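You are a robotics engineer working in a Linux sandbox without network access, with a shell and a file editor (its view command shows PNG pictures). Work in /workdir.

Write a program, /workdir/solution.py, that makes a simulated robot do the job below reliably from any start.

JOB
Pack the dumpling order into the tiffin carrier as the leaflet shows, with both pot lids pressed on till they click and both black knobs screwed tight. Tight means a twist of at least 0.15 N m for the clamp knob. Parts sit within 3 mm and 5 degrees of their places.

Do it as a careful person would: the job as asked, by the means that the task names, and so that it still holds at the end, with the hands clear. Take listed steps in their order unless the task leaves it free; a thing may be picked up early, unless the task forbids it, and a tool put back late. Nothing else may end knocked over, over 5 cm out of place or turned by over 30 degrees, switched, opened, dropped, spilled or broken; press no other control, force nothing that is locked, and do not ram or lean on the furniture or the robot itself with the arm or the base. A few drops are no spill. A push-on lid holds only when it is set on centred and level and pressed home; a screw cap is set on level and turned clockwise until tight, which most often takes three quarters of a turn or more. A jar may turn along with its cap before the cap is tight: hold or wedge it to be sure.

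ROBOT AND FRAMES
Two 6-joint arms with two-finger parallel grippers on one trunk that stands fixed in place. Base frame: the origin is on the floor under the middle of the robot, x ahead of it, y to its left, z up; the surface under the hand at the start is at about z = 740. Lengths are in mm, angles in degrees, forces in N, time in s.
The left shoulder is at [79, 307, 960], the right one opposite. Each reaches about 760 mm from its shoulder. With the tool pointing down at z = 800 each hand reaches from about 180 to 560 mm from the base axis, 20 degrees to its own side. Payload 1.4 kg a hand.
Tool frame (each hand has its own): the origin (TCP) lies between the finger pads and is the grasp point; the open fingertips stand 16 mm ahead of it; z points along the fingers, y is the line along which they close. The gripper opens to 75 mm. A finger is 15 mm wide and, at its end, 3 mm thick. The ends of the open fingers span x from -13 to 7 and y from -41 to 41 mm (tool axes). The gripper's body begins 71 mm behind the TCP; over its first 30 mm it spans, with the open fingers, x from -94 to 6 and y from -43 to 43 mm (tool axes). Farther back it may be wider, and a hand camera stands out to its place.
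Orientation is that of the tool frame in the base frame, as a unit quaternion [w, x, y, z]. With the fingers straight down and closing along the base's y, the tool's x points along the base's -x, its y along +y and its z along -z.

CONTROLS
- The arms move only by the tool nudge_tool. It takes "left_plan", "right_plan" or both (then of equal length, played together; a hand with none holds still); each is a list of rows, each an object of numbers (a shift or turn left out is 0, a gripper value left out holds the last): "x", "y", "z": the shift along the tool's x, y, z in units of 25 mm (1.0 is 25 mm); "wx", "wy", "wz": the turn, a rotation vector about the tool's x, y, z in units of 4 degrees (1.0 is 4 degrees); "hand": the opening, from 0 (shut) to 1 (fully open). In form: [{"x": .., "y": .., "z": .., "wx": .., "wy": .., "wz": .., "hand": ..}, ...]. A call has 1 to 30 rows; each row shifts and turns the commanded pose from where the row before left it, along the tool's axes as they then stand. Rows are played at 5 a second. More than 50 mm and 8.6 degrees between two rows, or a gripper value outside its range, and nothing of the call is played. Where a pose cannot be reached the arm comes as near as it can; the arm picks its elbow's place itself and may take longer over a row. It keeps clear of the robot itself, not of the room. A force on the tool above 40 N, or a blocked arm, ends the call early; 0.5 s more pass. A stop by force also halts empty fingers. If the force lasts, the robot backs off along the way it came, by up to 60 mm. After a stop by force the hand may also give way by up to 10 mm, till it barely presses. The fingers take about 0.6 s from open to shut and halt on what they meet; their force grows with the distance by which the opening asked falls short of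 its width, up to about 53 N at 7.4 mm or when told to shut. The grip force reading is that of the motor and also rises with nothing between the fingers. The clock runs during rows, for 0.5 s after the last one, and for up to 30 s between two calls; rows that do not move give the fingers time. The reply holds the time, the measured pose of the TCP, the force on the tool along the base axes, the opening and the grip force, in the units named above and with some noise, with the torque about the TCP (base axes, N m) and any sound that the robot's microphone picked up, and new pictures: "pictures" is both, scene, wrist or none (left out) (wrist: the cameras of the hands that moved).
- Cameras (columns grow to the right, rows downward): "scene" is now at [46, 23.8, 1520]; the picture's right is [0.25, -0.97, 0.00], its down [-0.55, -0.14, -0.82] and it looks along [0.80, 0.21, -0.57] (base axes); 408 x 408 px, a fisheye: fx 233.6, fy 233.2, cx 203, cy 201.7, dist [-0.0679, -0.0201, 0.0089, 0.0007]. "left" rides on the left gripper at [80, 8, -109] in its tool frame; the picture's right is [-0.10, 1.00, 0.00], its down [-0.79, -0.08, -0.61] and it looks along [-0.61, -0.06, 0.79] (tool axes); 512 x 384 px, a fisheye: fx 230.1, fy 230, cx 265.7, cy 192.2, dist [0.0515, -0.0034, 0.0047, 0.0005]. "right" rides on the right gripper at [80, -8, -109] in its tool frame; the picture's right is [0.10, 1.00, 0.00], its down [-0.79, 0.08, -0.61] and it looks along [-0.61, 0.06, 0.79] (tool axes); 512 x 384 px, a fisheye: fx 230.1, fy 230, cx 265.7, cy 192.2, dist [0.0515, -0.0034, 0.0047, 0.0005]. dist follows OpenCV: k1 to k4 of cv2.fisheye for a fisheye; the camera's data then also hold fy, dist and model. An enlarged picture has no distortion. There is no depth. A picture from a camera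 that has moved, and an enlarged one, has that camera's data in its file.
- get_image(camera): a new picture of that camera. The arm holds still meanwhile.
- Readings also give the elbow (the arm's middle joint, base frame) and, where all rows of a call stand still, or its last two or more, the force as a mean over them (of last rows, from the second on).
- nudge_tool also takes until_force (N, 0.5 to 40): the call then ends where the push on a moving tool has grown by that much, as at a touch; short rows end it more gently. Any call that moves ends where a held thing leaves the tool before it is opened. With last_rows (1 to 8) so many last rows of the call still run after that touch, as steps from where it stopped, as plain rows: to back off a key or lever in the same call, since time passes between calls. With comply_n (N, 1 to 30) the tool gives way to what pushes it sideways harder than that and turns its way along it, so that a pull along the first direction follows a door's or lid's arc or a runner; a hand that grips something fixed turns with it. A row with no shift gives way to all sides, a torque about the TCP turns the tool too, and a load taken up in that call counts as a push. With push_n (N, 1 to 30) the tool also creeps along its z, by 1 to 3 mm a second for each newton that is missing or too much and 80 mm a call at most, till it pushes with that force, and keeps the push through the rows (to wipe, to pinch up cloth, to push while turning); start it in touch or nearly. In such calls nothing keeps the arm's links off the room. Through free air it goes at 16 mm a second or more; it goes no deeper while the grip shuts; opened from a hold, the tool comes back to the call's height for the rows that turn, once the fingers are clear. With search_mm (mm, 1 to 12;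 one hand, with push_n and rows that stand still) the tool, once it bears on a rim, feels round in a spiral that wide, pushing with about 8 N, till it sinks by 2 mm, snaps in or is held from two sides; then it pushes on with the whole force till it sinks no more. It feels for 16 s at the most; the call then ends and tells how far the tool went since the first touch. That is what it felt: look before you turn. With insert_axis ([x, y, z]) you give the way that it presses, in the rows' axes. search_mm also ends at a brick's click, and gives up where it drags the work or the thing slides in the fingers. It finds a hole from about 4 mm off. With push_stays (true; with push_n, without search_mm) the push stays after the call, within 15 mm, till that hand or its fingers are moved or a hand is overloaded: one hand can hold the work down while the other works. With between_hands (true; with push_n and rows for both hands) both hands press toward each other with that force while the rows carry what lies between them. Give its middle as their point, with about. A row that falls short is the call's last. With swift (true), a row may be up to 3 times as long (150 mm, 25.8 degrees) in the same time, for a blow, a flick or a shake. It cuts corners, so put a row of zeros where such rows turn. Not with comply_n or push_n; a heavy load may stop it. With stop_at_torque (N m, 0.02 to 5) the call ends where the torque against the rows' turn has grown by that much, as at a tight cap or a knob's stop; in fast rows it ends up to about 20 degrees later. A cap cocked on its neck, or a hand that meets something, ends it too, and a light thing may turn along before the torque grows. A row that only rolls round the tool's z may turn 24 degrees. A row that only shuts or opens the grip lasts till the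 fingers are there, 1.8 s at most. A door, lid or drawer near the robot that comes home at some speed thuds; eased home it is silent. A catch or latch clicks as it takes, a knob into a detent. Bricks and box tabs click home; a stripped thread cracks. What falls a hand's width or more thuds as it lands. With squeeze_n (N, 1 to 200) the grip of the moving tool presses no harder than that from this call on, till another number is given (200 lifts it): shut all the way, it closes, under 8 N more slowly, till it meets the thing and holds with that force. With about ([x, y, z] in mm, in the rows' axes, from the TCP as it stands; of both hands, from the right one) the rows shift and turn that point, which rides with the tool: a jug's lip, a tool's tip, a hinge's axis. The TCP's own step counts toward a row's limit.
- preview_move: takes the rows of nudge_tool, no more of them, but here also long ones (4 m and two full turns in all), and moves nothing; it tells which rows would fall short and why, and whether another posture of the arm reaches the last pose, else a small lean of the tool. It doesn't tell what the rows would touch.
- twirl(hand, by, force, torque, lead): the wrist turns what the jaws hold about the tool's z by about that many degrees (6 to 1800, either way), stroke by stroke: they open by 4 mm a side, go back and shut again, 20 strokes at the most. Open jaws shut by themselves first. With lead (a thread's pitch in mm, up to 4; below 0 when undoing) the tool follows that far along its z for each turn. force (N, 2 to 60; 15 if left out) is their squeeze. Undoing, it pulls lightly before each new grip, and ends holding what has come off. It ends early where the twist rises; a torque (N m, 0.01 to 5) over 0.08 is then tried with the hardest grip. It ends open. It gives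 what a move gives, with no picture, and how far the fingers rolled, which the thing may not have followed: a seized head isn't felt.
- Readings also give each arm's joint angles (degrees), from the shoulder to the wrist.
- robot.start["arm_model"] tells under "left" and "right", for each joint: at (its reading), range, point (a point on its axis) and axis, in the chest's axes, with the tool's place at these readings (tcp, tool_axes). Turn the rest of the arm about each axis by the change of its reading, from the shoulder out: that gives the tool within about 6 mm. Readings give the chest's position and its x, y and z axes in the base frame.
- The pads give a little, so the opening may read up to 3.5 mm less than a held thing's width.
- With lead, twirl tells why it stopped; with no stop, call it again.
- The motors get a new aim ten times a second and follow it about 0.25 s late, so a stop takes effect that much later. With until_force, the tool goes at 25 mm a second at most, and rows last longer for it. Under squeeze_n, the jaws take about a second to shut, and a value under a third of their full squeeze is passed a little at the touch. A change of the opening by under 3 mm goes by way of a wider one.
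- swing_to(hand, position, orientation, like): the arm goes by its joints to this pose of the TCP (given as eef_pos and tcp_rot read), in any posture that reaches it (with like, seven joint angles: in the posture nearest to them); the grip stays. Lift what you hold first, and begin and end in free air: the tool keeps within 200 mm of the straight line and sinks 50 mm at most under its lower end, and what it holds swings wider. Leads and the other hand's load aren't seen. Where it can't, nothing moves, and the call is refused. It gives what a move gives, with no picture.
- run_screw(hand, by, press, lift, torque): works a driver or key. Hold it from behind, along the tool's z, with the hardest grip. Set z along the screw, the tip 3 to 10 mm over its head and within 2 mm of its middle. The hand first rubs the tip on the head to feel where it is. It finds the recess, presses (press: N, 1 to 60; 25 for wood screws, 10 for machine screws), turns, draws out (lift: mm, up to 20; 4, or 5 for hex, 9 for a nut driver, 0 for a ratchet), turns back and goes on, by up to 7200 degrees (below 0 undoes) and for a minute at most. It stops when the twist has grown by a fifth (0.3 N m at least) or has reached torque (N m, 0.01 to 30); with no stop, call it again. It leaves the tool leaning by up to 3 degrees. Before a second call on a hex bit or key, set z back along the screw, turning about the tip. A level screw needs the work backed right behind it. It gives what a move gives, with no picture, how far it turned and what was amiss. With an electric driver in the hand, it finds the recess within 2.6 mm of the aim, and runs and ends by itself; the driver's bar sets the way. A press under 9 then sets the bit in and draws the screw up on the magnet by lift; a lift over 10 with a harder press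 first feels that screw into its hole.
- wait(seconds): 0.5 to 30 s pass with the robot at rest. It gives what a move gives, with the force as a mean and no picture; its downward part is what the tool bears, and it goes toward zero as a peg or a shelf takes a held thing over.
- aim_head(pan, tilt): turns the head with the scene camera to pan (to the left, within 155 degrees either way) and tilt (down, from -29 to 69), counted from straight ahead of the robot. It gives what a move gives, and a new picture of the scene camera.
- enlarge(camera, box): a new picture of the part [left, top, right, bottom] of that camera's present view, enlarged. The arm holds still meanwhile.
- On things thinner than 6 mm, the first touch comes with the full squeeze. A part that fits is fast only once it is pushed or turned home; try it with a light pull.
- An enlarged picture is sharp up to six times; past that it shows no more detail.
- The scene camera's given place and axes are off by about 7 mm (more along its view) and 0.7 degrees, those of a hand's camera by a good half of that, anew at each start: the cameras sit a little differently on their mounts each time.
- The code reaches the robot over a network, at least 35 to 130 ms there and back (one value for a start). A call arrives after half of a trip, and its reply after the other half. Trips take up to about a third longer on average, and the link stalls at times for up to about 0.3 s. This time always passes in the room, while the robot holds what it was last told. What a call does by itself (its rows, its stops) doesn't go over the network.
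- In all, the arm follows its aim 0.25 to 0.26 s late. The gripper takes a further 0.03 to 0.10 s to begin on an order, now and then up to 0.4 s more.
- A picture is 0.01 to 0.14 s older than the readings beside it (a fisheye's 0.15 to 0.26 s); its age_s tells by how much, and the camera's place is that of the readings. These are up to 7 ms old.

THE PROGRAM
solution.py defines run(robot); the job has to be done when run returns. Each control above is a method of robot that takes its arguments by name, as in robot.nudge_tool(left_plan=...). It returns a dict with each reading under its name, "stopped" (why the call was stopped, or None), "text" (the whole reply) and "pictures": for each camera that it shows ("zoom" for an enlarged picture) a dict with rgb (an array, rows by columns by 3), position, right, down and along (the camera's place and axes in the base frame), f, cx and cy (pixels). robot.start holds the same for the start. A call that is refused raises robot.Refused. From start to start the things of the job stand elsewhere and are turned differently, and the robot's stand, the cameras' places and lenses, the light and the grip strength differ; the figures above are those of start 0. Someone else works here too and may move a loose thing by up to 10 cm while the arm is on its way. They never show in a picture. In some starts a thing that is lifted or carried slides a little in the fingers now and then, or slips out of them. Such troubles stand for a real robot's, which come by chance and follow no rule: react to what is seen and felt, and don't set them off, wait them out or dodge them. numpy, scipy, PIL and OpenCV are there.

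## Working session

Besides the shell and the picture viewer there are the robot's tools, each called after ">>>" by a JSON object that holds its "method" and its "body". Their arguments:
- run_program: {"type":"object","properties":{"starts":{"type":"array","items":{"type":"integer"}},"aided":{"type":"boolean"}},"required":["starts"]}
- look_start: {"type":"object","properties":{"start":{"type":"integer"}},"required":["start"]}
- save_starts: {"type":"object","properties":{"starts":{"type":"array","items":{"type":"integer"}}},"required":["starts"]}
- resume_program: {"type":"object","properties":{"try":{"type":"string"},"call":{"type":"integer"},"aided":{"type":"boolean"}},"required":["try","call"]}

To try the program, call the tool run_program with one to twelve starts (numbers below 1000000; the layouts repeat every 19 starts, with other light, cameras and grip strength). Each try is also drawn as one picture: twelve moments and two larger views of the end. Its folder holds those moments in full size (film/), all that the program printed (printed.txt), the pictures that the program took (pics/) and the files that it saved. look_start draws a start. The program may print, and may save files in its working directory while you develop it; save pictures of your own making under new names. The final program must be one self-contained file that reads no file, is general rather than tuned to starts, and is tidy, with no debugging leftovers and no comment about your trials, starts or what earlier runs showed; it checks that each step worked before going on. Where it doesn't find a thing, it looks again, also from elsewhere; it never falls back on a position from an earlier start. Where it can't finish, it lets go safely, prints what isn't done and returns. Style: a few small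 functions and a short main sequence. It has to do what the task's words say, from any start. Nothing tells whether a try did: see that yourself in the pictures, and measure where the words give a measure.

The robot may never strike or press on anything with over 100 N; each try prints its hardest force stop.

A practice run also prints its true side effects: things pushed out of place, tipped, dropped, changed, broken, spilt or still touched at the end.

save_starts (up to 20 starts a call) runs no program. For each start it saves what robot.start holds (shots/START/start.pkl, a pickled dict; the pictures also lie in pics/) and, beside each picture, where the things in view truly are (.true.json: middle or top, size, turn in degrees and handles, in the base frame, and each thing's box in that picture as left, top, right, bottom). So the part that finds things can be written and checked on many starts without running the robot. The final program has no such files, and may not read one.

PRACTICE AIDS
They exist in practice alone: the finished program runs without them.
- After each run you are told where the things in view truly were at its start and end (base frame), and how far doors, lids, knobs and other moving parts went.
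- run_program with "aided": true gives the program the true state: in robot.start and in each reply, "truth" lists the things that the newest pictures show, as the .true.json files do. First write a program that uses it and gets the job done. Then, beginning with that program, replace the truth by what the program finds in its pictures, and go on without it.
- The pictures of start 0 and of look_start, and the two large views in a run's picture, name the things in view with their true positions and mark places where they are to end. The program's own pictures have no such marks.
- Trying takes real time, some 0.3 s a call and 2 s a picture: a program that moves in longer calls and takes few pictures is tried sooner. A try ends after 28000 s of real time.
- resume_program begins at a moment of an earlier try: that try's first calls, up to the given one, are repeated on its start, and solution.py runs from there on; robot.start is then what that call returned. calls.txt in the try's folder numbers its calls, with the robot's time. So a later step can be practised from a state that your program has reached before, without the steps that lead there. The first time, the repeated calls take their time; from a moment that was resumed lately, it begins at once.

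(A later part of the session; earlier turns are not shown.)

```bash
cd /workdir/src; cat g_*.py h_*.py
```

```text
# ---------------------------------------------------------------- grasps, and ways to carry things

# pick: the tool on the thing as it lies; hold: the same once the closing fingers have drawn it in line.
Grasp = collections.namedtuple("Grasp", "pick hold opening cost")
Way = collections.namedtuple("Way", "arm grasp goal cost")
NEAR, WIDE = 2.0, 10.0      # clearance where the hand has looked, and on its way
# For things gripped from above: their width, and how high the fingertips stay above their foot.
TOP_GRIPS = {"parcel": (28, 5.5), "pot": (38, 9), "dish": (35, 9), "lid": (45, 2), "knob": (26, 3.5), "cover": (23, 4.5)}


def attitude(yaw=0, pitch=0, lean=0):
    """Tool axes: pitched about the line along which the fingers close, and that line leaning."""
    return rot(0, 0, yaw) @ rot(lean, 0, 0) @ rot(0, -pitch, 0) @ DOWN


def from_above(kind, x, R):
    width, floor = TOP_GRIPS[kind]
    tips = box((-7, 7), (-width / 2 - 3, width / 2 + 3), [5]) @ R.T
    return backed(pose((x, 0, floor - tips[:, 2].min()), R), 11)


def tin_grasps():
    """One long wall between the fingers; a leaning hand reaches farther, and tips the empty tin up as it shuts."""
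    for side, flip, x, pitch, lean in itertools.product(
            (0, 180), (0, 180), (0, -20, 20, -32, 32, -55, 55), (0, -10, 10, -20, 20, -32, 32, 45), (0, 10, 20, 30, 38, 44)):
        rim, depth = flat(0, 0, 0, side) @ pose((x, -41, TIN_HEIGHT)), min(25, 28 * np.cos(np.radians(lean)))
        hold, slant = backed(pose(R=attitude(flip, pitch)), 16 - depth), depth * np.tan(np.radians(lean))
        yield Grasp(rim @ pose(R=rot(lean, 0, 0)) @ pose((0, -slant / 2, 0)) @ hold, rim @ hold, max(18, slant + 10),
                    abs(x) / 40 + abs(pitch) / 25 + (lean / 25) ** 2)


def handle_grasps():
    for yaw, x, pitch, lean in itertools.product((0, 180), (0, -15, 15), (0, -15, 15, -30, 30), range(-72, 73, 8)):
        hold = backed(pose((x, 0, 34.7), attitude(yaw, pitch, lean)), 4)
        yield Grasp(hold, hold, 28, abs(x) / 20 + abs(pitch) / 25 + (lean / 45) ** 2)


def long_grasps(kind, offsets):
    """Across a parcel or the cover's ridge; fingers that come askew turn it as they shut."""
    for yaw, x, pitch, askew in itertools.product((0, 180), offsets, (0, -10, 10, -20, 20, -30, 30, 38, 45),
                                                  (0, -20, 20, -35, 35, -45, 45)):
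        hold, a = from_above(kind, x, attitude(yaw, pitch)), np.radians(abs(askew))
        pick = flat(x, 0, 0, askew) @ flat(-x, 0, 0) @ hold
        yield Grasp(pick, hold, (TOP_GRIPS[kind][0] + 18 * np.sin(a)) / np.cos(a) + 11,
                    abs(x) / 2 / max(offsets) + (pitch / 25) ** 2 + abs(askew) / 15)


def round_grasps(kind):
    for yaw, pitch in itertools.product(range(0, 360, 15), (0, -10, 10, -20, 20, 30, 38, 44, 49)):
        hold = from_above(kind, 0, attitude(yaw, pitch))
        yield Grasp(hold, hold, TOP_GRIPS[kind][0] + 12, abs(pitch) / 15)


@functools.lru_cache(None)
def grasps(kind):
    """All grasps of a kind of thing, as one Grasp of arrays."""
    family = (tin_grasps() if "tin" in kind else handle_grasps() if kind == "handle"
              else long_grasps(kind, (0, -14, 14)) if kind == "parcel"
              else long_grasps(kind, (0, -25, 25, -55, 55)) if kind == "cover" else round_grasps(kind))
    return Grasp(*map(np.array, zip(*family)))


def clearance(world, arm, q, width, ignore, load=None):
    """For each set of joint angles, how far the arm and its load (points in the tool frame) keep from everything."""
    forearm, wrist, tool = arm.model(q)
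    hand = np.vstack([hand_shape(round(width)).cloud(7), CAMERA_SHAPE.cloud(9)])
    parts = [(forearm, FOREARM_SHAPE.cloud(20), 12), (wrist, WRIST_SHAPE.cloud(20), 12),
             (tool, hand, .04 * norm(hand, axis=1) - .7)] + [(tool, load, 0)] * (load is not None)
    points = np.concatenate([apply(T, cloud) for T, cloud, _ in parts], 1)
    gaps = points[..., 2] - world.ground[cells_of(points)] + NEAR - 1
    low = points[..., 2] < TABLE + ROD_TOP + 35
    some, least = points[low], gaps[low]
    for thing in world.things:
        corners = apply(thing.T, thing.shape.corners)
        near = ((some > corners.min(0) - 30) & (some < corners.max(0) + 30)).all(1)
        if thing is not ignore and near.any():
            least[near] = np.minimum(least[near], thing.distance(some[near]))
    gaps[low] = least
    return (gaps - np.concatenate([np.broadcast_to(play, len(cloud)) for _, cloud, play in parts])).min(1)


def way_out(world, arm, T, width, ignore, load=None):
    """How far the hand must draw back from T (straight up, with a load) to be in the open; None if it can't."""
    steps = np.arange(0, 200, 8.0)
    poses = backed(T, steps) if load is None else shifted(T, np.outer(steps, UP))
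    q = arm.joints(poses)
    blocked = (arm.room(poses) < 0) | (clearance(world, arm, q, width, ignore) < NEAR)
    count = np.argmax(np.r_[blocked, True])
    if count > 4:
        free = clearance(world, arm, q[4:count], width, None if load is None else ignore, load) > WIDE + 1
        return steps[4 + free.argmax()] if free.any() else None


def load_of(thing, hold):
    return apply(inv(hold), thing.shape.cloud(9))


def strain(arm, T):
    """A cost for poses near the end of the arm's reach."""
    room = np.minimum(arm.room(T), arm.room(shifted(T, 32 * UP)))
    return np.where(room > 1, (np.maximum(16 - room, 0) / 9) ** 2, np.inf)


def find_way(world, thing, goals, upright=False, tries=250):
    """The easiest arm, grasp and goal (of poses, each with a cost) for carrying the thing in one go."""
    family, start = grasps(thing.kind), thing.T
    poses, extra = map(np.array, zip(*goals))
    usable = ~(upright & (family.hold[:, 2, 2] > -.999))
    costs = np.full((len(world.arms), len(family.cost), len(goals)), np.inf)
    for table, arm in zip(costs, world.arms):
        first = family.cost + strain(arm, start @ family.pick) + .3 * (arm is not world.busy)
        rows = np.isfinite(first) & usable
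        table[rows] = first[rows, None] + extra + strain(arm, poses @ family.hold[rows, None])
    checked = set()
    for _ in range(tries):
        a, g, k = np.unravel_index(costs.argmin(), costs.shape)
        if np.isinf(costs[a, g, k]):
            return None
        arm, grasp = world.arms[a], Grasp(*(column[g] for column in family))
        if (a, g) not in checked and not can_stop(world, arm, thing, start, grasp.pick, grasp):
            costs[a, g] = np.inf
        elif can_stop(world, arm, thing, poses[k], grasp.hold, grasp._replace(opening=release_width(thing))):
            return Way(arm, grasp, k, costs[a, g, k])
        checked.add((a, g))
        costs[a, g, k] = np.inf


def release_width(thing):
    return TOP_GRIPS[thing.kind][0] + 7 if thing.kind in TOP_GRIPS else 24 if thing.kind == "handle" else 12


def can_stop(world, arm, thing, T, tool, grasp):
    """Whether the hand gets to and from the thing at T, both empty and with it."""
    start, thing.T = thing.T, T
    try:
        return (way_out(world, arm, T @ tool, grasp.opening, thing) and
                way_out(world, arm, T @ tool, grasp.opening, thing, load_of(thing, grasp.hold)))
    finally:
        thing.T = start


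def free_spots(world, thing, reserved=()):
    """Places on the table with room round them for the thing, those near it and within easy reach first."""
    others = [other for other in world.things if other is not thing]
    room = np.where(world.ground > TABLE, 0, distance_from(others + list(reserved)))
    room[:int((world.front + 10 - CORNER[0]) / CELL)] = 0
    yaws = range(0, 180, 15 if thing.shape.size > 50 else 45) if thing.shape.period else [0]
    spots = np.array([flat(0, 0, TABLE, yaw) for yaw in yaws])
    spots = shifted(spots[:, None], box(np.arange(world.front + 25, 720, 12), np.arange(-480, 520, 12), [0])).reshape(-1, 4, 4)
    space = room[cells_of(apply(spots, thing.shape.cloud(12)))].min(1)
    x, y = spots[:, :2, 3].T
    costs = (norm(spots[:, :2, 3] - thing.at[:2], axis=1) / 150 + np.maximum(np.hypot(x - 60, abs(y) - 300) - 470, 0) / 20
             + np.maximum(32 - space, 0) / 8 + np.maximum(world.front + 50 - x, 0) / 20)
    costs[space < 16] = np.inf
    while np.isfinite(costs.min()):
        best = spots[costs.argmin()]
        yield best
        costs[(norm(spots[:, :2, 3] - best[:2, 3], axis=1) < 30) & (spots[:, :2, 0] @ best[:2, 0] > .9)] = np.inf


def alike(thing, T):
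    """The poses in which the thing looks as it does at T."""
    return [T @ flat(0, 0, 0, yaw) for yaw in range(0, 360, thing.shape.period or 15)]


def route(world, arm, end, width):
    """Joint angles that take the arm and its load from where it is to end, round everything."""
    held, start = arm.held, arm.target
    in_hand = inv(arm.hand.T) @ held.T if held else None
    load = load_of(held, inv(in_hand)) if held else None
    ends = np.array([start, end])
    margin = min(WIDE, clearance(world, arm, ends, width, held, load).min() - 2)

    def vias(q):
        T = arm.model(q)[2]
        inward = unit(np.r_[np.array([60, 300 * SIDES[arm.side]]) - T[:2, 3], 0])
        shifts = [up * UP + pull * inward for up in (20, 0, 50, 90, 130, 170, 230) for pull in (0, 50, 110, 180)]
        return np.clip(arm.joints(shifted(T, np.array(shifts))), *LIMITS.T)

    @functools.lru_cache(None)
    def is_free(i, j):
        q = sweep(stops[i], stops[j], 1.2)
        if held:
            path, usual = arm.model(q)[2] @ in_hand, arm.model(ends)[2] @ in_hand
            if (tilt_of(path).max() > tilt_of(usual).max() + 15
                    or path[:, 0, 3].min() < min(world.front + 10, usual[:, 0, 3].min() - 15)):
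                return False
        gaps = clearance(world, arm, q, width, held, load)
        return gaps.min() > margin + 6 * (min(i, j) > 1)

    stops = np.vstack([ends, vias(start), vias(end)])
    places = np.c_[arm.model(stops)[2][:, :3, 3], stops]
    lengths, half = norm(places[:, None] - places, axis=-1), len(stops) // 2 + 1
    for i, j in sorted(itertools.product(range(2, half), range(half, len(stops))),
                       key=lambda ij: lengths[0, ij[0]] + lengths[ij] + lengths[ij[1], 1]):
        if is_free(0, i) and is_free(j, 1) and is_free(i, j):
            legs = [sweep(stops[a], stops[b], 3 if held else 4.5) for a, b in ((0, i), (i, j), (j, 1))]
            return np.vstack([np.vstack([leg, leg[-1]]) for leg in legs])
    raise Setback("no free path for the %s hand" % arm.side)


# ---------------------------------------------------------------- where the carrier is packed

def plate_gap(path, thing):
    """How near the frame's plate comes to the thing on its way through these poses."""
    points = apply(inv(np.array(path)), apply(thing.T, thing.shape.cloud(12)))
    return norm(np.maximum(abs(points[..., :2]) - (75, 9.3), 0), axis=-1).min() - 31


def plan_station(world, frame):
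    """A path for the frame to a place that both hands reach from above, and the things in its way."""
    options, start = [], frame.T
    yaw = yaw_of(start) + wrap(90 - yaw_of(start), 180)
    nearest = max(world.front + 42, 370)
    for x, y, turn in itertools.product(np.arange(nearest, max(nearest, 430) + 1, 15), range(-30, 31, 15), (0, .5, .85)):
        end = flat(x, y, TABLE, yaw)
        via = flat(start[0, 3] + turn * (x - start[0, 3]), start[1, 3], TABLE, yaw) if turn else start
        path = between(start, via, 12, 2) + between(via, end, 12, 2)
        blockers = [thing for thing in world.things if thing is not frame and not thing.parent and (
            plate_gap(path, thing) < min(14, plate_gap([start], thing) - 3)
            or plate_gap([end], thing) < (14 if thing.shape.size > 50 else 36))]
        cost = sum(6 if thing.shape.size > 50 else 1 for thing in blockers) + abs(y) / 30 + max(x - 400, 0) / 40 + turn / 5
        options.append((cost, path, blockers))
    return min(options, key=lambda option: option[0])[1:]


def rod_grasp(world, arm, frame, path):
    """How this hand holds the rod on its side all along the path, in the frame's axes."""
    poses, x = np.array([frame.T] + path[::3] + path[-1:]), ROD * SIDES[arm.side] * np.sign(frame.T[1, 0])
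    options = []
    for heading, pitch in itertools.product(range(0, 61, 10), range(20, 76, 5)):
        hold = backed(pose((x, 0, 112), attitude(-np.sign(frame.T[1, 0]) * 90 - SIDES[arm.side] * heading, pitch)), 2)
        options.append((strain(arm, poses @ hold).max() + pitch / 40 + abs(heading - 25) / 40, hold))
    for cost, hold in sorted(options, key=lambda option: option[0]):
        if (np.isfinite(cost) and way_out(world, arm, frame.T @ hold, 30, frame)
                and clearance(world, arm, arm.joints(poses @ hold), 30, frame).min() > WIDE):
            return hold
    raise Setback("the %s hand can't reach its rod" % arm.side)


def seats(thing, holder, x, z):
    """The poses, relative to the holder, in which the thing may be set down at x and z, each with a cost."""
    if thing.kind != "parcel":
        return [(T, 0) for T in alike(thing, flat(x, 0, z))]
    return [(T @ pose(R=rot(roll, pitch, 0)), (abs(roll) + abs(pitch)) / 8)
            for T in alike(thing, flat(x, 0, z, 90)) for roll in (0, -6, 6) for pitch in (0, -5, 5)]


# ---------------------------------------------------------------- picking up and setting down

# For each kind: the squeeze, and the width of what lies between the fingers.
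GRIPS = {"parcel": (3.5, 27.5), "pot": (15, 38), "dish": (15, 35), "lid": (25, 45), "knob": (25, 25.7),
         "cover": (40, 23), "handle": (40, 14.4), "frame": (200, 5.8)}
TIN_GRIP = (200, 2.8)


def expect(condition, trouble):
    if not condition:
        raise Setback(trouble)


def go(arm, goal, step=20.0, **options):
    stopped = arm.move(goal, step, **options)
    expect(not stopped, stopped)


def park(world, arm):
    if abs(arm.target - PARKED).max() > 5:
        stopped = arm.follow(route(world, arm, PARKED, arm.width))
        expect(not stopped, stopped)


def travel(world, arm, goal, opening=None):
    stopped = arm.follow(route(world, arm, arm.aim(goal), opening or arm.width), opening=opening)
    expect(not stopped, stopped)


def use(world, arm):
    """Gets the other arm out of this one's way."""
    for other in world.arms:
        if other is not arm:
            park(world, other)
    world.busy = arm


def see(world, arm, thing, shift, close=()):
    """Looks at a thing that lies flat and may be off by about shift."""
    free = {thing: level(shift, shift * 30 / thing.shape.size * bool(thing.shape.period))}
    share, seen = world.look(arm, free, close, max(6, 1.6 * shift))[thing]
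    expect(share > .4 and seen > 8, "the %s is not where it was" % thing.kind)


def reach_for(world, arm, thing, tool, opening):
    """Brings the open fingers round the thing, to the pose tool in its frame."""
    back = way_out(world, arm, thing.T @ tool, opening, thing)
    expect(back, "no room for the hand at the %s" % thing.kind)
    travel(world, arm, backed(thing.T @ tool, back), opening)
    see(world, arm, thing, 4)
    arm.arrive(backed(thing.T @ tool, 26), 1.5)
    see(world, arm, thing, 1.5)
    go(arm, thing.T @ tool, 7)
    if arm.miss(thing.T @ tool) > 1.4:
        arm.trim(.6)
        arm.arrive(thing.T @ tool, 1.4, tries=2)


def pick_up(world, arm, thing, grasp):
    use(world, arm)
    reach_for(world, arm, thing, grasp.pick, grasp.opening)
    tool, (force, width) = thing.T @ grasp.pick, GRIPS.get(thing.kind, TIN_GRIP)
    up = way_out(world, arm, tool, grasp.opening, thing, load_of(thing, grasp.hold)) or 40
    arm.pads.local = pose(apply(inv(arm.hand.T), tool[:3, 3]) * (1, 0, 1))
    arm.grip(0, force)
    expect(max(width - 5, 1.2) < arm.width < width + 3, "the fingers missed the %s" % thing.kind)
    arm.held, thing.parent, thing.local = thing, arm.pads, inv(grasp.hold)
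    go(arm, shifted(tool, up * UP), 10)
    arm.trim()
    check_held(world, arm, 2)


def check_held(world, arm, play=1, close=(), free={}):
    """Measures how the thing lies in the fingers."""
    thing = arm.held
    share, _ = world.look(arm, {arm.pads: SLIDE * (play, 1, play, 1, play, 1), **free}, close, 4 + 2 * play)[thing]
    expect(share > .35, "the %s has slipped" % thing.kind)


def holding_at(arm, T):
    """The tool's pose at which what it holds is at T."""
    return T @ inv(arm.held.T) @ arm.hand.T


def bring(world, arm, goal):
    """Carries the held thing to the open air over its goal."""
    tool = holding_at(arm, goal)
    up = way_out(world, arm, tool, arm.width, arm.held, load_of(arm.held, inv(goal) @ tool))
    expect(up, "no room to set the %s down" % arm.held.kind)
    travel(world, arm, shifted(tool, up * UP))


def align(world, arm, holder, seat, height, tolerance, close=False):
    """Holds the thing over its seat (a pose in the holder's frame), by eye."""
    thing = arm.held
    ends = [(x, 0, 0) for x in (-1, 1)] * np.array(thing.shape.corners[:, 0].max() * .9 * bool(thing.shape.period))
    for k in range(6):
        spots = [(apply(thing.T, end + (0, 0, 12)), 70) for end in np.unique(ends, axis=0)] if close and k else ()
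        check_held(world, arm, close=spots)
        tool, spots = holding_at(arm, shifted(holder.T @ seat, height * UP)), apply(inv(arm.hand.T) @ thing.T, ends)
        if k and arm.miss(tool, spots) < tolerance:
            return
        arm.arrive(tool, .8 * tolerance, spots)


def let_go(world, arm, holder, seat):
    """Opens the fingers, draws them back and looks how the thing lies."""
    thing = arm.held
    lies = inv(holder.T) @ thing.T
    arm.grip(release_width(thing))
    arm.held, arm.bias = None, arm.bias * .3
    thing.parent, thing.local = holder, flat(*lies[:2, 3], seat[2, 3], yaw_of(lies))
    if holder is ROOM:
        thing.attach(None)
    go(arm, backed(arm.hand.T, way_out(world, arm, arm.hand.T, arm.width, thing) or 56), 9)
    see(world, arm, thing, 2)


def set_down(world, arm, holder, seat):
    """Sets the held thing on the table or into a tin."""
    bring(world, arm, holder.T @ seat)
    if holder is ROOM:
        check_held(world, arm)
        arm.arrive(holding_at(arm, shifted(seat, 10 * UP)), 2)
    else:
        align(world, arm, holder, seat, 10, 1.2)
    go(arm, holding_at(arm, shifted(holder.T @ seat, -1.5 * UP)), 4)
    let_go(world, arm, holder, seat)


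def thread(world, arm, frame, seat):
    """Lowers the held thing's two eyes over the rods, down to its seat."""
    thing = arm.held
    eyes = np.array([(x, 0, EYE_TOP - 3 if "tin" in thing.kind else 0) for x in (-ROD, ROD)])
    above = ROD_TOP - eyes[0, 2] - seat[2, 3]
    bring(world, arm, frame.T @ seat)
    for _ in range(6):
        align(world, arm, frame, seat, above + 4, .8, close=True)
        go(arm, holding_at(arm, shifted(frame.T @ seat, (above - 10) * UP)), 2.5)
        check_held(world, arm, 2, [(p, 70) for p in apply(thing.T, eyes)])
        at = apply(inv(frame.T) @ thing.T, eyes)
        if at[:, 2].max() < ROD_TOP - 4.5 and norm(abs(at[:, :2]) - (ROD, 0), axis=1).max() < 3:
            break
        go(arm, shifted(arm.hand.T, 14 * UP), 5)
    else:
        raise Setback("the %s won't go onto the rods" % thing.kind)
    for height in [*np.arange(above - 50, 10, -45), 6, -2]:
        go(arm, holding_at(arm, shifted(frame.T @ seat, height * UP)), 5)
        check_held(world, arm)
    let_go(world, arm, frame, seat)


ROOM = Thing("room", np.eye(4))


def put_aside(world, thing, reserved):
    spots = itertools.islice(free_spots(world, thing, reserved), 12)
    goals = [(T, k / 4) for k, spot in enumerate(spots) for T in alike(thing, spot)]
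    way = goals and find_way(world, thing, goals)
    if way:
        pick_up(world, way.arm, thing, way.grasp)
        set_down(world, way.arm, ROOM, goals[way.goal][0])
    return bool(way)


def draw_frame(world, frame, path):
    """Draws the frame along the path with a hand on each rod."""
    holds = {arm: rod_grasp(world, arm, frame, path) for arm in world.arms}
    for arm, hold in holds.items():
        reach_for(world, arm, frame, hold, 30)
    for arm in holds:
        arm.grip(0)
        expect(3 < arm.width < 8, "the fingers missed a rod")
    play({arm: [arm.aim(shifted(T @ hold, 6 * UP)) for T in path[:1] + path] for arm, hold in holds.items()})
    for arm in holds:
        arm.trim()
    play({arm: [arm.aim(shifted(path[-1] @ hold, z * UP)) for z in (6, 6, 3, 0, -3)] for arm, hold in holds.items()})
    shift = np.mean([arm.hand.at - (path[-1] @ hold)[:3, 3] for arm, hold in holds.items()], 0)
    frame.T = shifted(path[-1], shift * (1, 1, 0))
    for arm in holds:
        arm.grip(30)
        arm.bias = arm.bias * 0
    for arm in holds:
        go(arm, backed(arm.hand.T, way_out(world, arm, arm.hand.T, 30, frame) or 56), 9)
        see(world, arm, frame, 6)


def fetch_frame(world):
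    frame = world.of_kind("frame")[0]
    path, blockers = plan_station(world, frame)
    reserved = [Thing("frame", T) for T in [*path[::2], *shifted(path[-1], box((-20, 20), (-20, 20), [0]))]]
    while blockers:
        moved = next((thing for thing in blockers if put_aside(world, thing, reserved)), None)
        expect(moved, "the frame's way can't be cleared")
        blockers.remove(moved)
    draw_frame(world, frame, path)


def pack(world, kind, holder, x, z):
    ways = []
    for thing in world.of_kind(kind):
        options = seats(thing, holder, x, z)
        way = not thing.parent and find_way(world, thing, [(holder.T @ T, cost) for T, cost in options], kind == "knob")
        if way:
            ways.append((way, thing, options[way.goal][0]))
    expect(ways, "no %s can be brought" % kind)
    way, thing, seat = min(ways, key=lambda entry: entry[0].cost)
    pick_up(world, way.arm, thing, way.grasp)
    return way.arm, seat
```

```bash
cd /workdir/dev; cat load.py rec.py xp.py exp.py js.py maps.py p1.py
```

```text
import glob,sys,pickle,time,json
sys.path.insert(0,'/workdir/dev')
for f in sorted(glob.glob('/workdir/src/*.py')): exec(compile(open(f).read(),f,'exec'))
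from view import *
np.set_printoptions(precision=2,suppress=True,linewidth=170)
def overlay(view,things,others,scale=2,gain=130):
    im=cv2.resize(np.clip(view.rgb*gain,0,255).astype(np.uint8),None,fx=scale,fy=scale,interpolation=cv2.INTER_CUBIC)
    for t in things:
        p,n,l=view.edges(t,others)
        if len(p)==0: continue
        W=apply(t.T,p); off,cl,sc=view.match(W,n@t.T[:3,:3].T,l,1.5)
        for uv,o,c,s in zip(view.pixels(W),off,cl,sc):
            ok=c>.5 and abs(o)<2*np.hypot(.35/s,.2)+.2
            cv2.circle(im,tuple((((uv+.5)*scale-.5)*16).astype(int)),14,(0,255,255) if ok else (255,0,255),-1,cv2.LINE_AA,4)
    return im
def from_truth(truth):
    out=[]
    for t in truth:
        n=t['name']; c=t['centre']
        k={'carrier frame':'frame','steamed leaf parcel':'parcel','sauce tin':'red tin','sauce pot':'pot','chilli dish':'dish','tin cover':'cover','carrying handle':'handle','sauce pot lid':'lid','parcel tin':'blue tin' if c[1]>100 else 'yellow tin'}.get(n,n)
        out.append(Thing(k,flat(c[0],c[1],t['foot_top_z'][0],t['yaw'])))
    return out
exec(compile(open('/workdir/dev/rec.py').read(),'rec.py','exec'))
exec(compile(open('/workdir/dev/xp.py').read(),'xp.py','exec'))
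"""development only: records calls, saves overlays and checkpoints"""
import os,pickle,time,copy
class Recorder:
    def __init__(s,robot,n=0): s._r=robot; s.start=robot.start; s.Refused=robot.Refused; s.n=n; s.f=open('calls.pkl','wb'); s.t=robot.start.get('time',0)
    def __getattr__(s,name):
        if name.startswith('__'): raise AttributeError(name)
        def f(**k):
            t0=time.time(); r=getattr(s._r,name)(**k); s.n+=1; s.t=r.get('time',s.t)
            pickle.dump((s.n,name,k,{a:b for a,b in r.items() if a!='pictures'},time.time()-t0),s.f); s.f.flush()
            if r.get('stopped'): print('   [%d] stopped:'%s.n,r['stopped'][:110])
            if 'sound' in r['text'].lower() or 'heard' in r['text'].lower(): print('   [%d]'%s.n,[l for l in r['text'].split('\n') if 'sound' in l.lower() or 'heard' in l.lower()])
            return r
        return f
    def __getstate__(s): return {'n':s.n}
    def __setstate__(s,d): s.__dict__.update(d)
def calls(run):
    out=[]
    with open(glob.glob(f'/workdir/runs/{run}*/calls.pkl')[0],'rb') as f:
        while True:
            try: out.append(pickle.load(f))
            except EOFError: return out
def checkpoint(world,name):
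    v=world.__dict__.pop('views',None)
    pickle.dump(world,open(name+".pkl","wb")); world.views=v; print('   checkpoint',name,'call',world.robot.n,'t=%.0f'%world.robot.t)
def restore(robot,run,name):
    w=pickle.load(open(glob.glob(f'/workdir/runs/{run}*/{name}.pkl')[0],'rb')); R=Recorder(robot,w.robot.n); w.robot=R
    for t in w.things: t.shape=SHAPES[t.kind]
    for a in w.arms: a.robot=R; a.parts[0].shape,a.parts[1].shape=FOREARM_SHAPE,WRIST_SHAPE
    return w
def shot(world,name,views=None,things=None):
    ims=[overlay(v,things or world.things,world.hiders(),1) for v in (views or world.views)]
    H=max(i.shape[0] for i in ims); ims=[np.pad(i,((0,H-i.shape[0]),(0,0),(0,0))) for i in ims]
    cv2.imwrite('%04d_%s.jpg'%(world.robot.n,name),np.hstack(ims)[...,::-1],[1,90])
def tool(x,y,z,heading=0,tilt=0,roll=0):
    return pose((x,y,z),rot(0,0,heading)@rot(0,-tilt,0)@rot(0,0,roll)@DOWN)
def begin(robot):
    R=Recorder(robot); w=World(R)
    play({a:sweep(a.q,PARKED,5) for a in w.arms})
    for a in w.arms:
        f=w.find_fingertips(a); print(a.side,'tips %.2f'%f[0])
    w.survey(); print(len(w.things),w.front)
    for a in w.arms:
        s=SIDES[a.side]
        a.follow(sweep(a.q,a.aim(tool(430,220*s,940,-15*s)),5)); h=a.hand.T; b=w.find_bearings(a); print('bearings %.2f'%b,gap(h,a.hand.T)); a.learn(a.q,a.hand.T)
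        for T in (tool(560,250*s,920,-5*s,30),tool(480,260*s,900,-5*s,0,-75*s)):
            a.move(T); w.look(a,reach=10)
        park(w,a)
    checkpoint(w,'cal'); return w
def hook():
    import inspect
    look0,arrive0=World.look,Arm.arrive
    def look(w,a,free={},close=(),reach=6.):
        h=a.hand.T; old={t:t.local for t in list(free)+([a.pads] if a.held else [])}; t0=time.process_time(); sh=look0(w,a,free,close,reach)
        name='_'.join(f.function for f in inspect.stack(0)[2:0:-1])
        r=lambda v:'['+' '.join('%.1f'%x for x in v)+']'
        print('[%d] %s %.2f'%(w.robot.n,name,agreement(sh)),a.side[0],r(gap(h,a.hand.T)),*[f'| {t.kind} {sh[a.held if t is a.pads else t][0]:.2f} {r(gap(np.eye(4) if t is a.pads else T,t.local))}' for t,T in old.items()],flush=True); shot(w,name); return sh
    def arrive(a,G,tol,spots=((0,0,0),),tries=6):
        n=a.robot.n; arrive0(a,G,tol,spots,tries); print('    arrive %d miss %.1f'%(a.robot.n-n,a.miss(G,spots)))
    World.look,Arm.arrive=look,arrive
ALL=np.array([5,5,5,5,5,5.])
hook()
def experiment(robot):
    w=begin(robot); fr=w.of_kind('frame')[0]
    fetch_frame(w); checkpoint(w,'frame')
    a,seat=pack(w,'blue tin',fr,0,PLATE); checkpoint(w,'blueheld'); thread(w,a,fr,seat); checkpoint(w,'blue')
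    tin=w.of_kind('blue tin')[0]
    for x in BAYS:
        a,seat=pack(w,'parcel',tin,x,TIN_FLOOR); set_down(w,a,tin,seat)
    checkpoint(w,'parcels'); park(w,a)
import sys,glob,cv2,numpy as np
run=glob.glob(f'/workdir/runs/{sys.argv[1]}*')[0]; cols=int(sys.argv[2]); fs=[f for p in sys.argv[3:] for f in sorted(glob.glob(f'{run}/*{p}*.jpg'))]
ims=[]
for f in fs:
    im=cv2.imread(f)
    for k in range(0,im.shape[1],512):
        t=im[:,k:k+512].copy(); cv2.putText(t,f.split('/')[-1][:-4],(4,16),0,.5,(0,0,255),1); ims.append(t)
H=max(i.shape[0] for i in ims); out=np.zeros((H*((len(ims)+cols-1)//cols),512*cols,3),np.uint8)
for j,im in enumerate(ims): out[j//cols*H:j//cols*H+im.shape[0],j%cols*512:j%cols*512+im.shape[1]]=im
cv2.imwrite('/workdir/pics/a.png',out); print(len(ims))
from load import *
COL={'frame':(150,150,150),'blue tin':(40,110,200),'yellow tin':(220,190,40),'red tin':(200,40,40),'cover':(230,220,180),'handle':(150,90,40),'parcel':(90,150,40),'pot':(230,120,60),'dish':(40,50,140),'lid':(40,200,90),'knob':(10,10,10)}
def draw(things,front,wall,strangers,k=.45,title=''):
    Hh,Ww=int(660*k),int(1200*k); im=np.full((Hh,Ww,3),255,np.uint8)
    px=lambda P:np.c_[(620-P[:,1])*k,(900-P[:,0])*k].round().astype(np.int32)
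    v,u=np.indices((Hh,Ww)); X,Y=900-v/k,620-u/k
    i=np.clip(((X-CORNER[0])/CELL).astype(int),0,CELLS[0]-1); j=np.clip(((Y-CORNER[1])/CELL).astype(int),0,CELLS[1]-1)
    im[X<front]=(215,200,170); im[strangers[i,j]>TABLE+1]=(255,180,255)
    for s in (1,-1):
        for r in (489,534,616): cv2.circle(im,tuple(px(np.array([[60,300*s]]))[0].tolist()),int(r*k),(200,200,200),1)
    for t in sorted(things,key=lambda t:t.at[2]):
        for b in t.shape.blocks: cv2.fillConvexPoly(im,cv2.convexHull(px(apply(t.T,b[0]))),COL[t.kind])
    cv2.putText(im,title,(5,18),0,.6,(0,0,0)); im[-1]=0; im[:,-1]=0
    return im
if __name__=='__main__':
    W=pickle.load(open('worlds.pkl','rb'))
    ims=[draw([Thing(k,T) for k,T in W[s][0]],*W[s][1:],k=.4,title=str(s)) for s in range(19)]
    sheet(ims,4,'a.png')
from load import *
import maps
W=pickle.load(open('/workdir/dev/worlds.pkl','rb'))
class Fake:
    def __init__(s,k): s.start=pickle.load(open(f'/workdir/shots/{k}/start.pkl','rb'))
def world(s):
    w=World(Fake(s)); w.things=[Thing(k,T) for k,T in W[s][0]]; w.front,w.wall=W[s][1:3]; w.ground=ndimage.maximum_filter(W[s][3],25); w.busy=None
    for a in w.arms: a.target=PARKED
    return w
def desc(way,T):
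    q=way.arm.joints(T@way.grasp.pick); return '%s%.1f(t%.0f)'%(way.arm.side[0],way.cost,180-tilt_of(T@way.grasp.pick))
ORDER=[('blue tin','frame',0,PLATE),*[('parcel','blue tin',x,2) for x in BAYS],('yellow tin','frame',0,PLATE+TIN_HEIGHT),*[('parcel','yellow tin',x,2) for x in BAYS],
 ('red tin','frame',0,PLATE+2*TIN_HEIGHT),('dish','red tin',0,2),*[('pot','red tin',x,2) for x in RINGS],*[('lid','red tin',x,17) for x in RINGS],('cover','frame',0,110),('handle','frame',0,112.5),*[('knob','frame',x,147) for x in (-ROD,ROD)]]
def sim(s):
    w=world(s); fr=w.of_kind('frame')[0]; t0=time.time(); path,blockers=plan_station(w,fr); out=[f's{s} st {path[-1][:2,3].round()} {time.time()-t0:.1f}s clear:']
    ghosts=[Thing('frame',T) for T in path[::2]]+[Thing('frame',shifted(path[-1],(x,y,0))) for x in (-20,20) for y in (-20,20)]
    while blockers:
        for t in blockers:
            spots=list(itertools.islice(free_spots(w,t,ghosts),12)); goals=[(T,k/4) for k,S in enumerate(spots) for T in alike(t,S)[::(1 if t.shape.period else 2)]]
            way=find_way(w,t,goals)
            if way: out.append(t.kind[:3]+':'+desc(way,t.T)); t.T=goals[way.goal][0]; blockers.remove(t); break
        else: out.append('FAIL %s'%[t.kind for t in blockers]); break
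    for a in w.arms:
        try: h=rod_grasp(w,a,fr,path); out.append('rod t%.0f'%(180-tilt_of(h)))
        except Setback as e: out.append('FAIL '+str(e))
    fr.T=path[-1]; im=maps.draw(w.things,w.front,w.wall,W[s][3],.4,str(s)); out.append('\n   ')
    for kind,hk,x,z in ORDER:
        holder=w.of_kind(hk)[0]; best=None
        for t in [t for t in w.of_kind(kind) if not t.parent]:
            goals=[(holder.T@T,c) for T,c in seats(t,holder,x,z)]; way=find_way(w,t,goals,kind=='knob')
            if way and (not best or way.cost<best[1].cost): best=(t,way,goals)
        if best: t,way,goals=best; out.append(kind[:3]+':'+desc(way,t.T))
        else: out.append('**%s@%s'%(kind,t.at[:2].round()))
        t.T=goals[0][0]; t.attach(holder)
    print(*out,'%.0fs'%(time.time()-t0),flush=True); return im
if __name__=='__main__':
    ims=[sim(int(s)) for s in sys.argv[1:] or range(19)]; sheet(ims,4,'a.png')
```

```bash
cd /workdir/dev; python3 maps.py; cat view.py | head -30; tail -30 ../runs/017_start7/printed.txt
```

```text
import sys,pickle,numpy as np,cv2
from PIL import Image
def pics(log):
    return [(i,n,k,c,p) for i,(n,k,r) in enumerate(log) for c,p in r.get('pictures',{}).items()]
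def sheet(ims,cols,name,gain=1.0,scale=1):
    H=max(i.shape[0] for i in ims); W=max(i.shape[1] for i in ims)
    out=np.zeros((H*((len(ims)+cols-1)//cols),W*cols,3),np.uint8)
    for j,im in enumerate(ims): out[j//cols*H:j//cols*H+im.shape[0],j%cols*W:j%cols*W+im.shape[1]]=np.clip(im*gain,0,255)
    if scale!=1: out=cv2.resize(out,None,fx=scale,fy=scale,interpolation=cv2.INTER_CUBIC if scale>1 else cv2.INTER_AREA)
    Image.fromarray(out).save('/workdir/pics/'+name)
def plot(panels,name,W=1400,H=170):
    """panels: list of lists of 1-d arrays"""
    cols=[(0,0,255),(255,120,0),(0,160,0),(200,0,0),(150,0,200),(0,0,0)]; out=[]
    for p in panels:
        im=np.full((H,W,3),255,np.uint8); lo=min(np.min(a) for a in p); hi=max(np.max(a) for a in p)+1e-9
        Y=lambda v:int(H-8-(v-lo)/(hi-lo)*(H-16))
        if lo<0<hi: cv2.line(im,(0,Y(0)),(W,Y(0)),(190,190,190))
        for a,c in zip(p,cols):
            pts=np.array([(int(50+i*(W-60)/max(1,len(a)-1)),Y(v)) for i,v in enumerate(a)]); cv2.polylines(im,[pts],False,c,1,cv2.LINE_AA)
            for q in pts: cv2.circle(im,tuple(int(x) for x in q),2,c,-1)
        cv2.putText(im,'%.1f'%hi,(0,14),0,.45,(0,0,0)); cv2.putText(im,'%.1f'%lo,(0,H-4),0,.45,(0,0,0)); im[-1]=0; out.append(im)
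    Image.fromarray(np.vstack(out)).save('/workdir/pics/'+name)
  File "<frozen runpy>", line 203, in _run_module_as_main
  File "<frozen runpy>", line 88, in _run_code
  File "solution.py", line 5, in run
    def run(robot): load.experiment(robot)
                    ~~~~~~~~~~~~~~~^^^^^^^
  File "exp.py", line 4, in experiment
    from view import *
        ^^^^^^^^^^^^^^
  File "/workdir/src/h_moves.py", line 193, in fetch_frame
    moved = next((thing for thing in blockers if put_aside(world, thing, reserved)), None)
  File "/workdir/src/h_moves.py", line 193, in <genexpr>
    moved = next((thing for thing in blockers if put_aside(world, thing, reserved)), None)
                                                 ~~~~~~~~~^^^^^^^^^^^^^^^^^^^^^^^^
  File "/workdir/src/h_moves.py", line 161, in put_aside
    pick_up(world, way.arm, thing, way.grasp)
    ~~~~~~~^^^^^^^^^^^^^^^^^^^^^^^^^^^^^^^^^^
  File "/workdir/src/h_moves.py", line 61, in pick_up
    reach_for(world, arm, thing, grasp.pick, grasp.opening)
    ~~~~~~~~~^^^^^^^^^^^^^^^^^^^^^^^^^^^^^^^^^^^^^^^^^^^^^^
  File "/workdir/src/h_moves.py", line 50, in reach_for
    see(world, arm, thing, 4)
    ~~~^^^^^^^^^^^^^^^^^^^^^^
  File "/workdir/src/h_moves.py", line 42, in see
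    expect(share > .4 and seen > 8, "the %s is not where it was" % thing.kind)
    ~~~~~~^^^^^^^^^^^^^^^^^^^^^^^^^^^^^^^^^^^^^^^^^^^^^^^^^^^^^^^^^^^^^^^^^^^^
  File "/workdir/src/h_moves.py", line 11, in expect
    raise Setback(trouble)
load.Setback: the parcel is not where it was
```

View /workdir/pics/a.png

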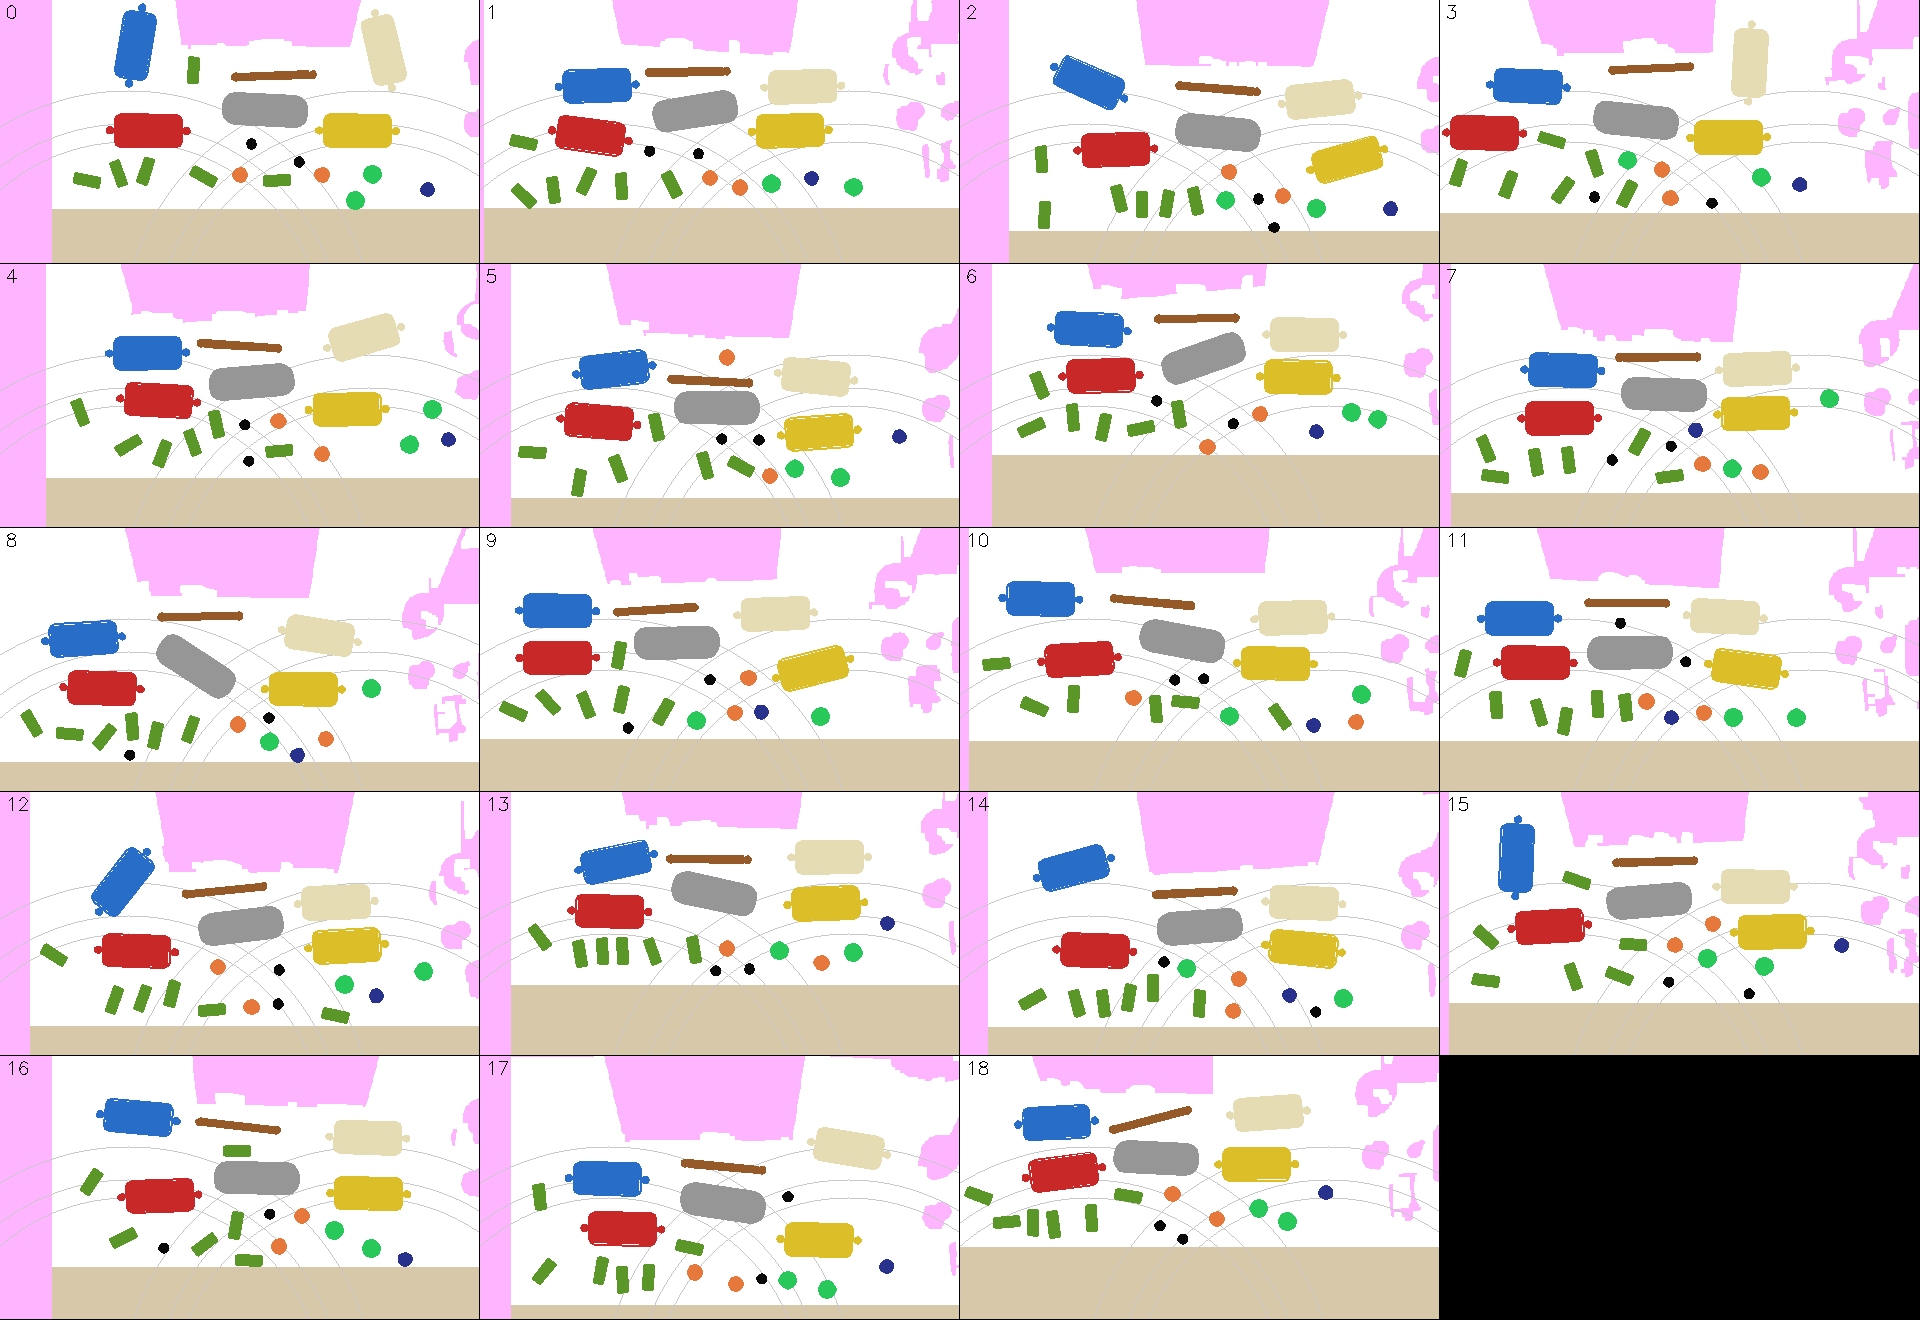

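```bash
cd /workdir; head -30 runs/017_start7/printed.txt | cut -c1-220; ls runs/017_start7; ls start0/pics
```

```text
left tips 1.00
right tips 1.00
19 322.99
bearings 0.74 [-6.77  1.25  0.15 -0.34 -0.09 -0.02]
[20] experiment_begin 0.78 l [-3.0 -1.6 -0.4 0.4 0.6 -0.1]
[22] experiment_begin 0.70 l [1.1 -0.3 0.7 0.5 0.1 0.3]
bearings 0.76 [-4.24  2.21  0.22 -1.34 -3.15  2.47]
[27] experiment_begin 0.72 r [-2.6 1.7 -0.8 0.3 0.2 0.3]
[29] experiment_begin 0.72 r [-0.3 -1.3 -2.0 -0.2 -0.4 -0.0]
   checkpoint cal call 30 t=50
[32] reach_for_see 0.82 r [1.5 0.3 1.5 -0.1 -0.1 0.0] | parcel 0.89 [-0.7 0.0 -0.0 -0.0 0.0 0.1]
    arrive 1 miss 0.7
[34] reach_for_see 0.78 r [0.3 -0.2 0.1 -0.0 0.1 -0.1] | parcel 0.90 [0.1 0.1 0.0 0.0 0.0 0.1]
    arrive 2 miss 2.7
[40] pick_up_check_held 0.78 r [-0.6 0.4 0.3 -0.1 0.2 0.2] | pads 0.59 [-1.1 -0.2 -0.9 0.0 -0.7 -0.1]
[42] set_down_check_held 0.79 r [-0.8 0.9 1.1 -0.0 0.0 0.5] | pads 0.72 [-0.7 -0.4 -1.7 0.0 -1.9 -0.1]
    arrive 1 miss 2.0
[47] let_go_see 0.79 r [0.5 -1.7 -0.1 -0.1 -0.2 -0.4] | parcel 0.97 [-0.9 -1.0 -0.0 -0.0 0.0 -0.7]
[50] reach_for_see 0.62 l [0.1 1.6 -1.3 -0.2 -0.2 -0.1] | parcel 0.00 [0.0 0.0 0.0 0.0 0.0 0.0]
Traceback (most recent call last):
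  File "solution.py", line 5, in run
    def run(robot): load.experiment(robot)
                    ~~~~~~~~~~~~~~~^^^^^^^
  File "exp.py", line 4, in experiment
    from view import *
        ^^^^^^^^^^^^^^
0020_experiment_begin.jpg
0022_experiment_begin.jpg
0027_experiment_begin.jpg
0029_experiment_begin.jpg
0032_reach_for_see.jpg
0034_reach_for_see.jpg
0040_pick_up_check_held.jpg
0042_set_down_check_held.jpg
0047_let_go_see.jpg
0050_reach_for_see.jpg
cal.pkl
calls.pkl
calls.txt
film
film.png
pics
printed.txt
solution.py
000_left.json
000_left.png
000_right.json
000_right.png
000_scene.json
000_scene.png
```

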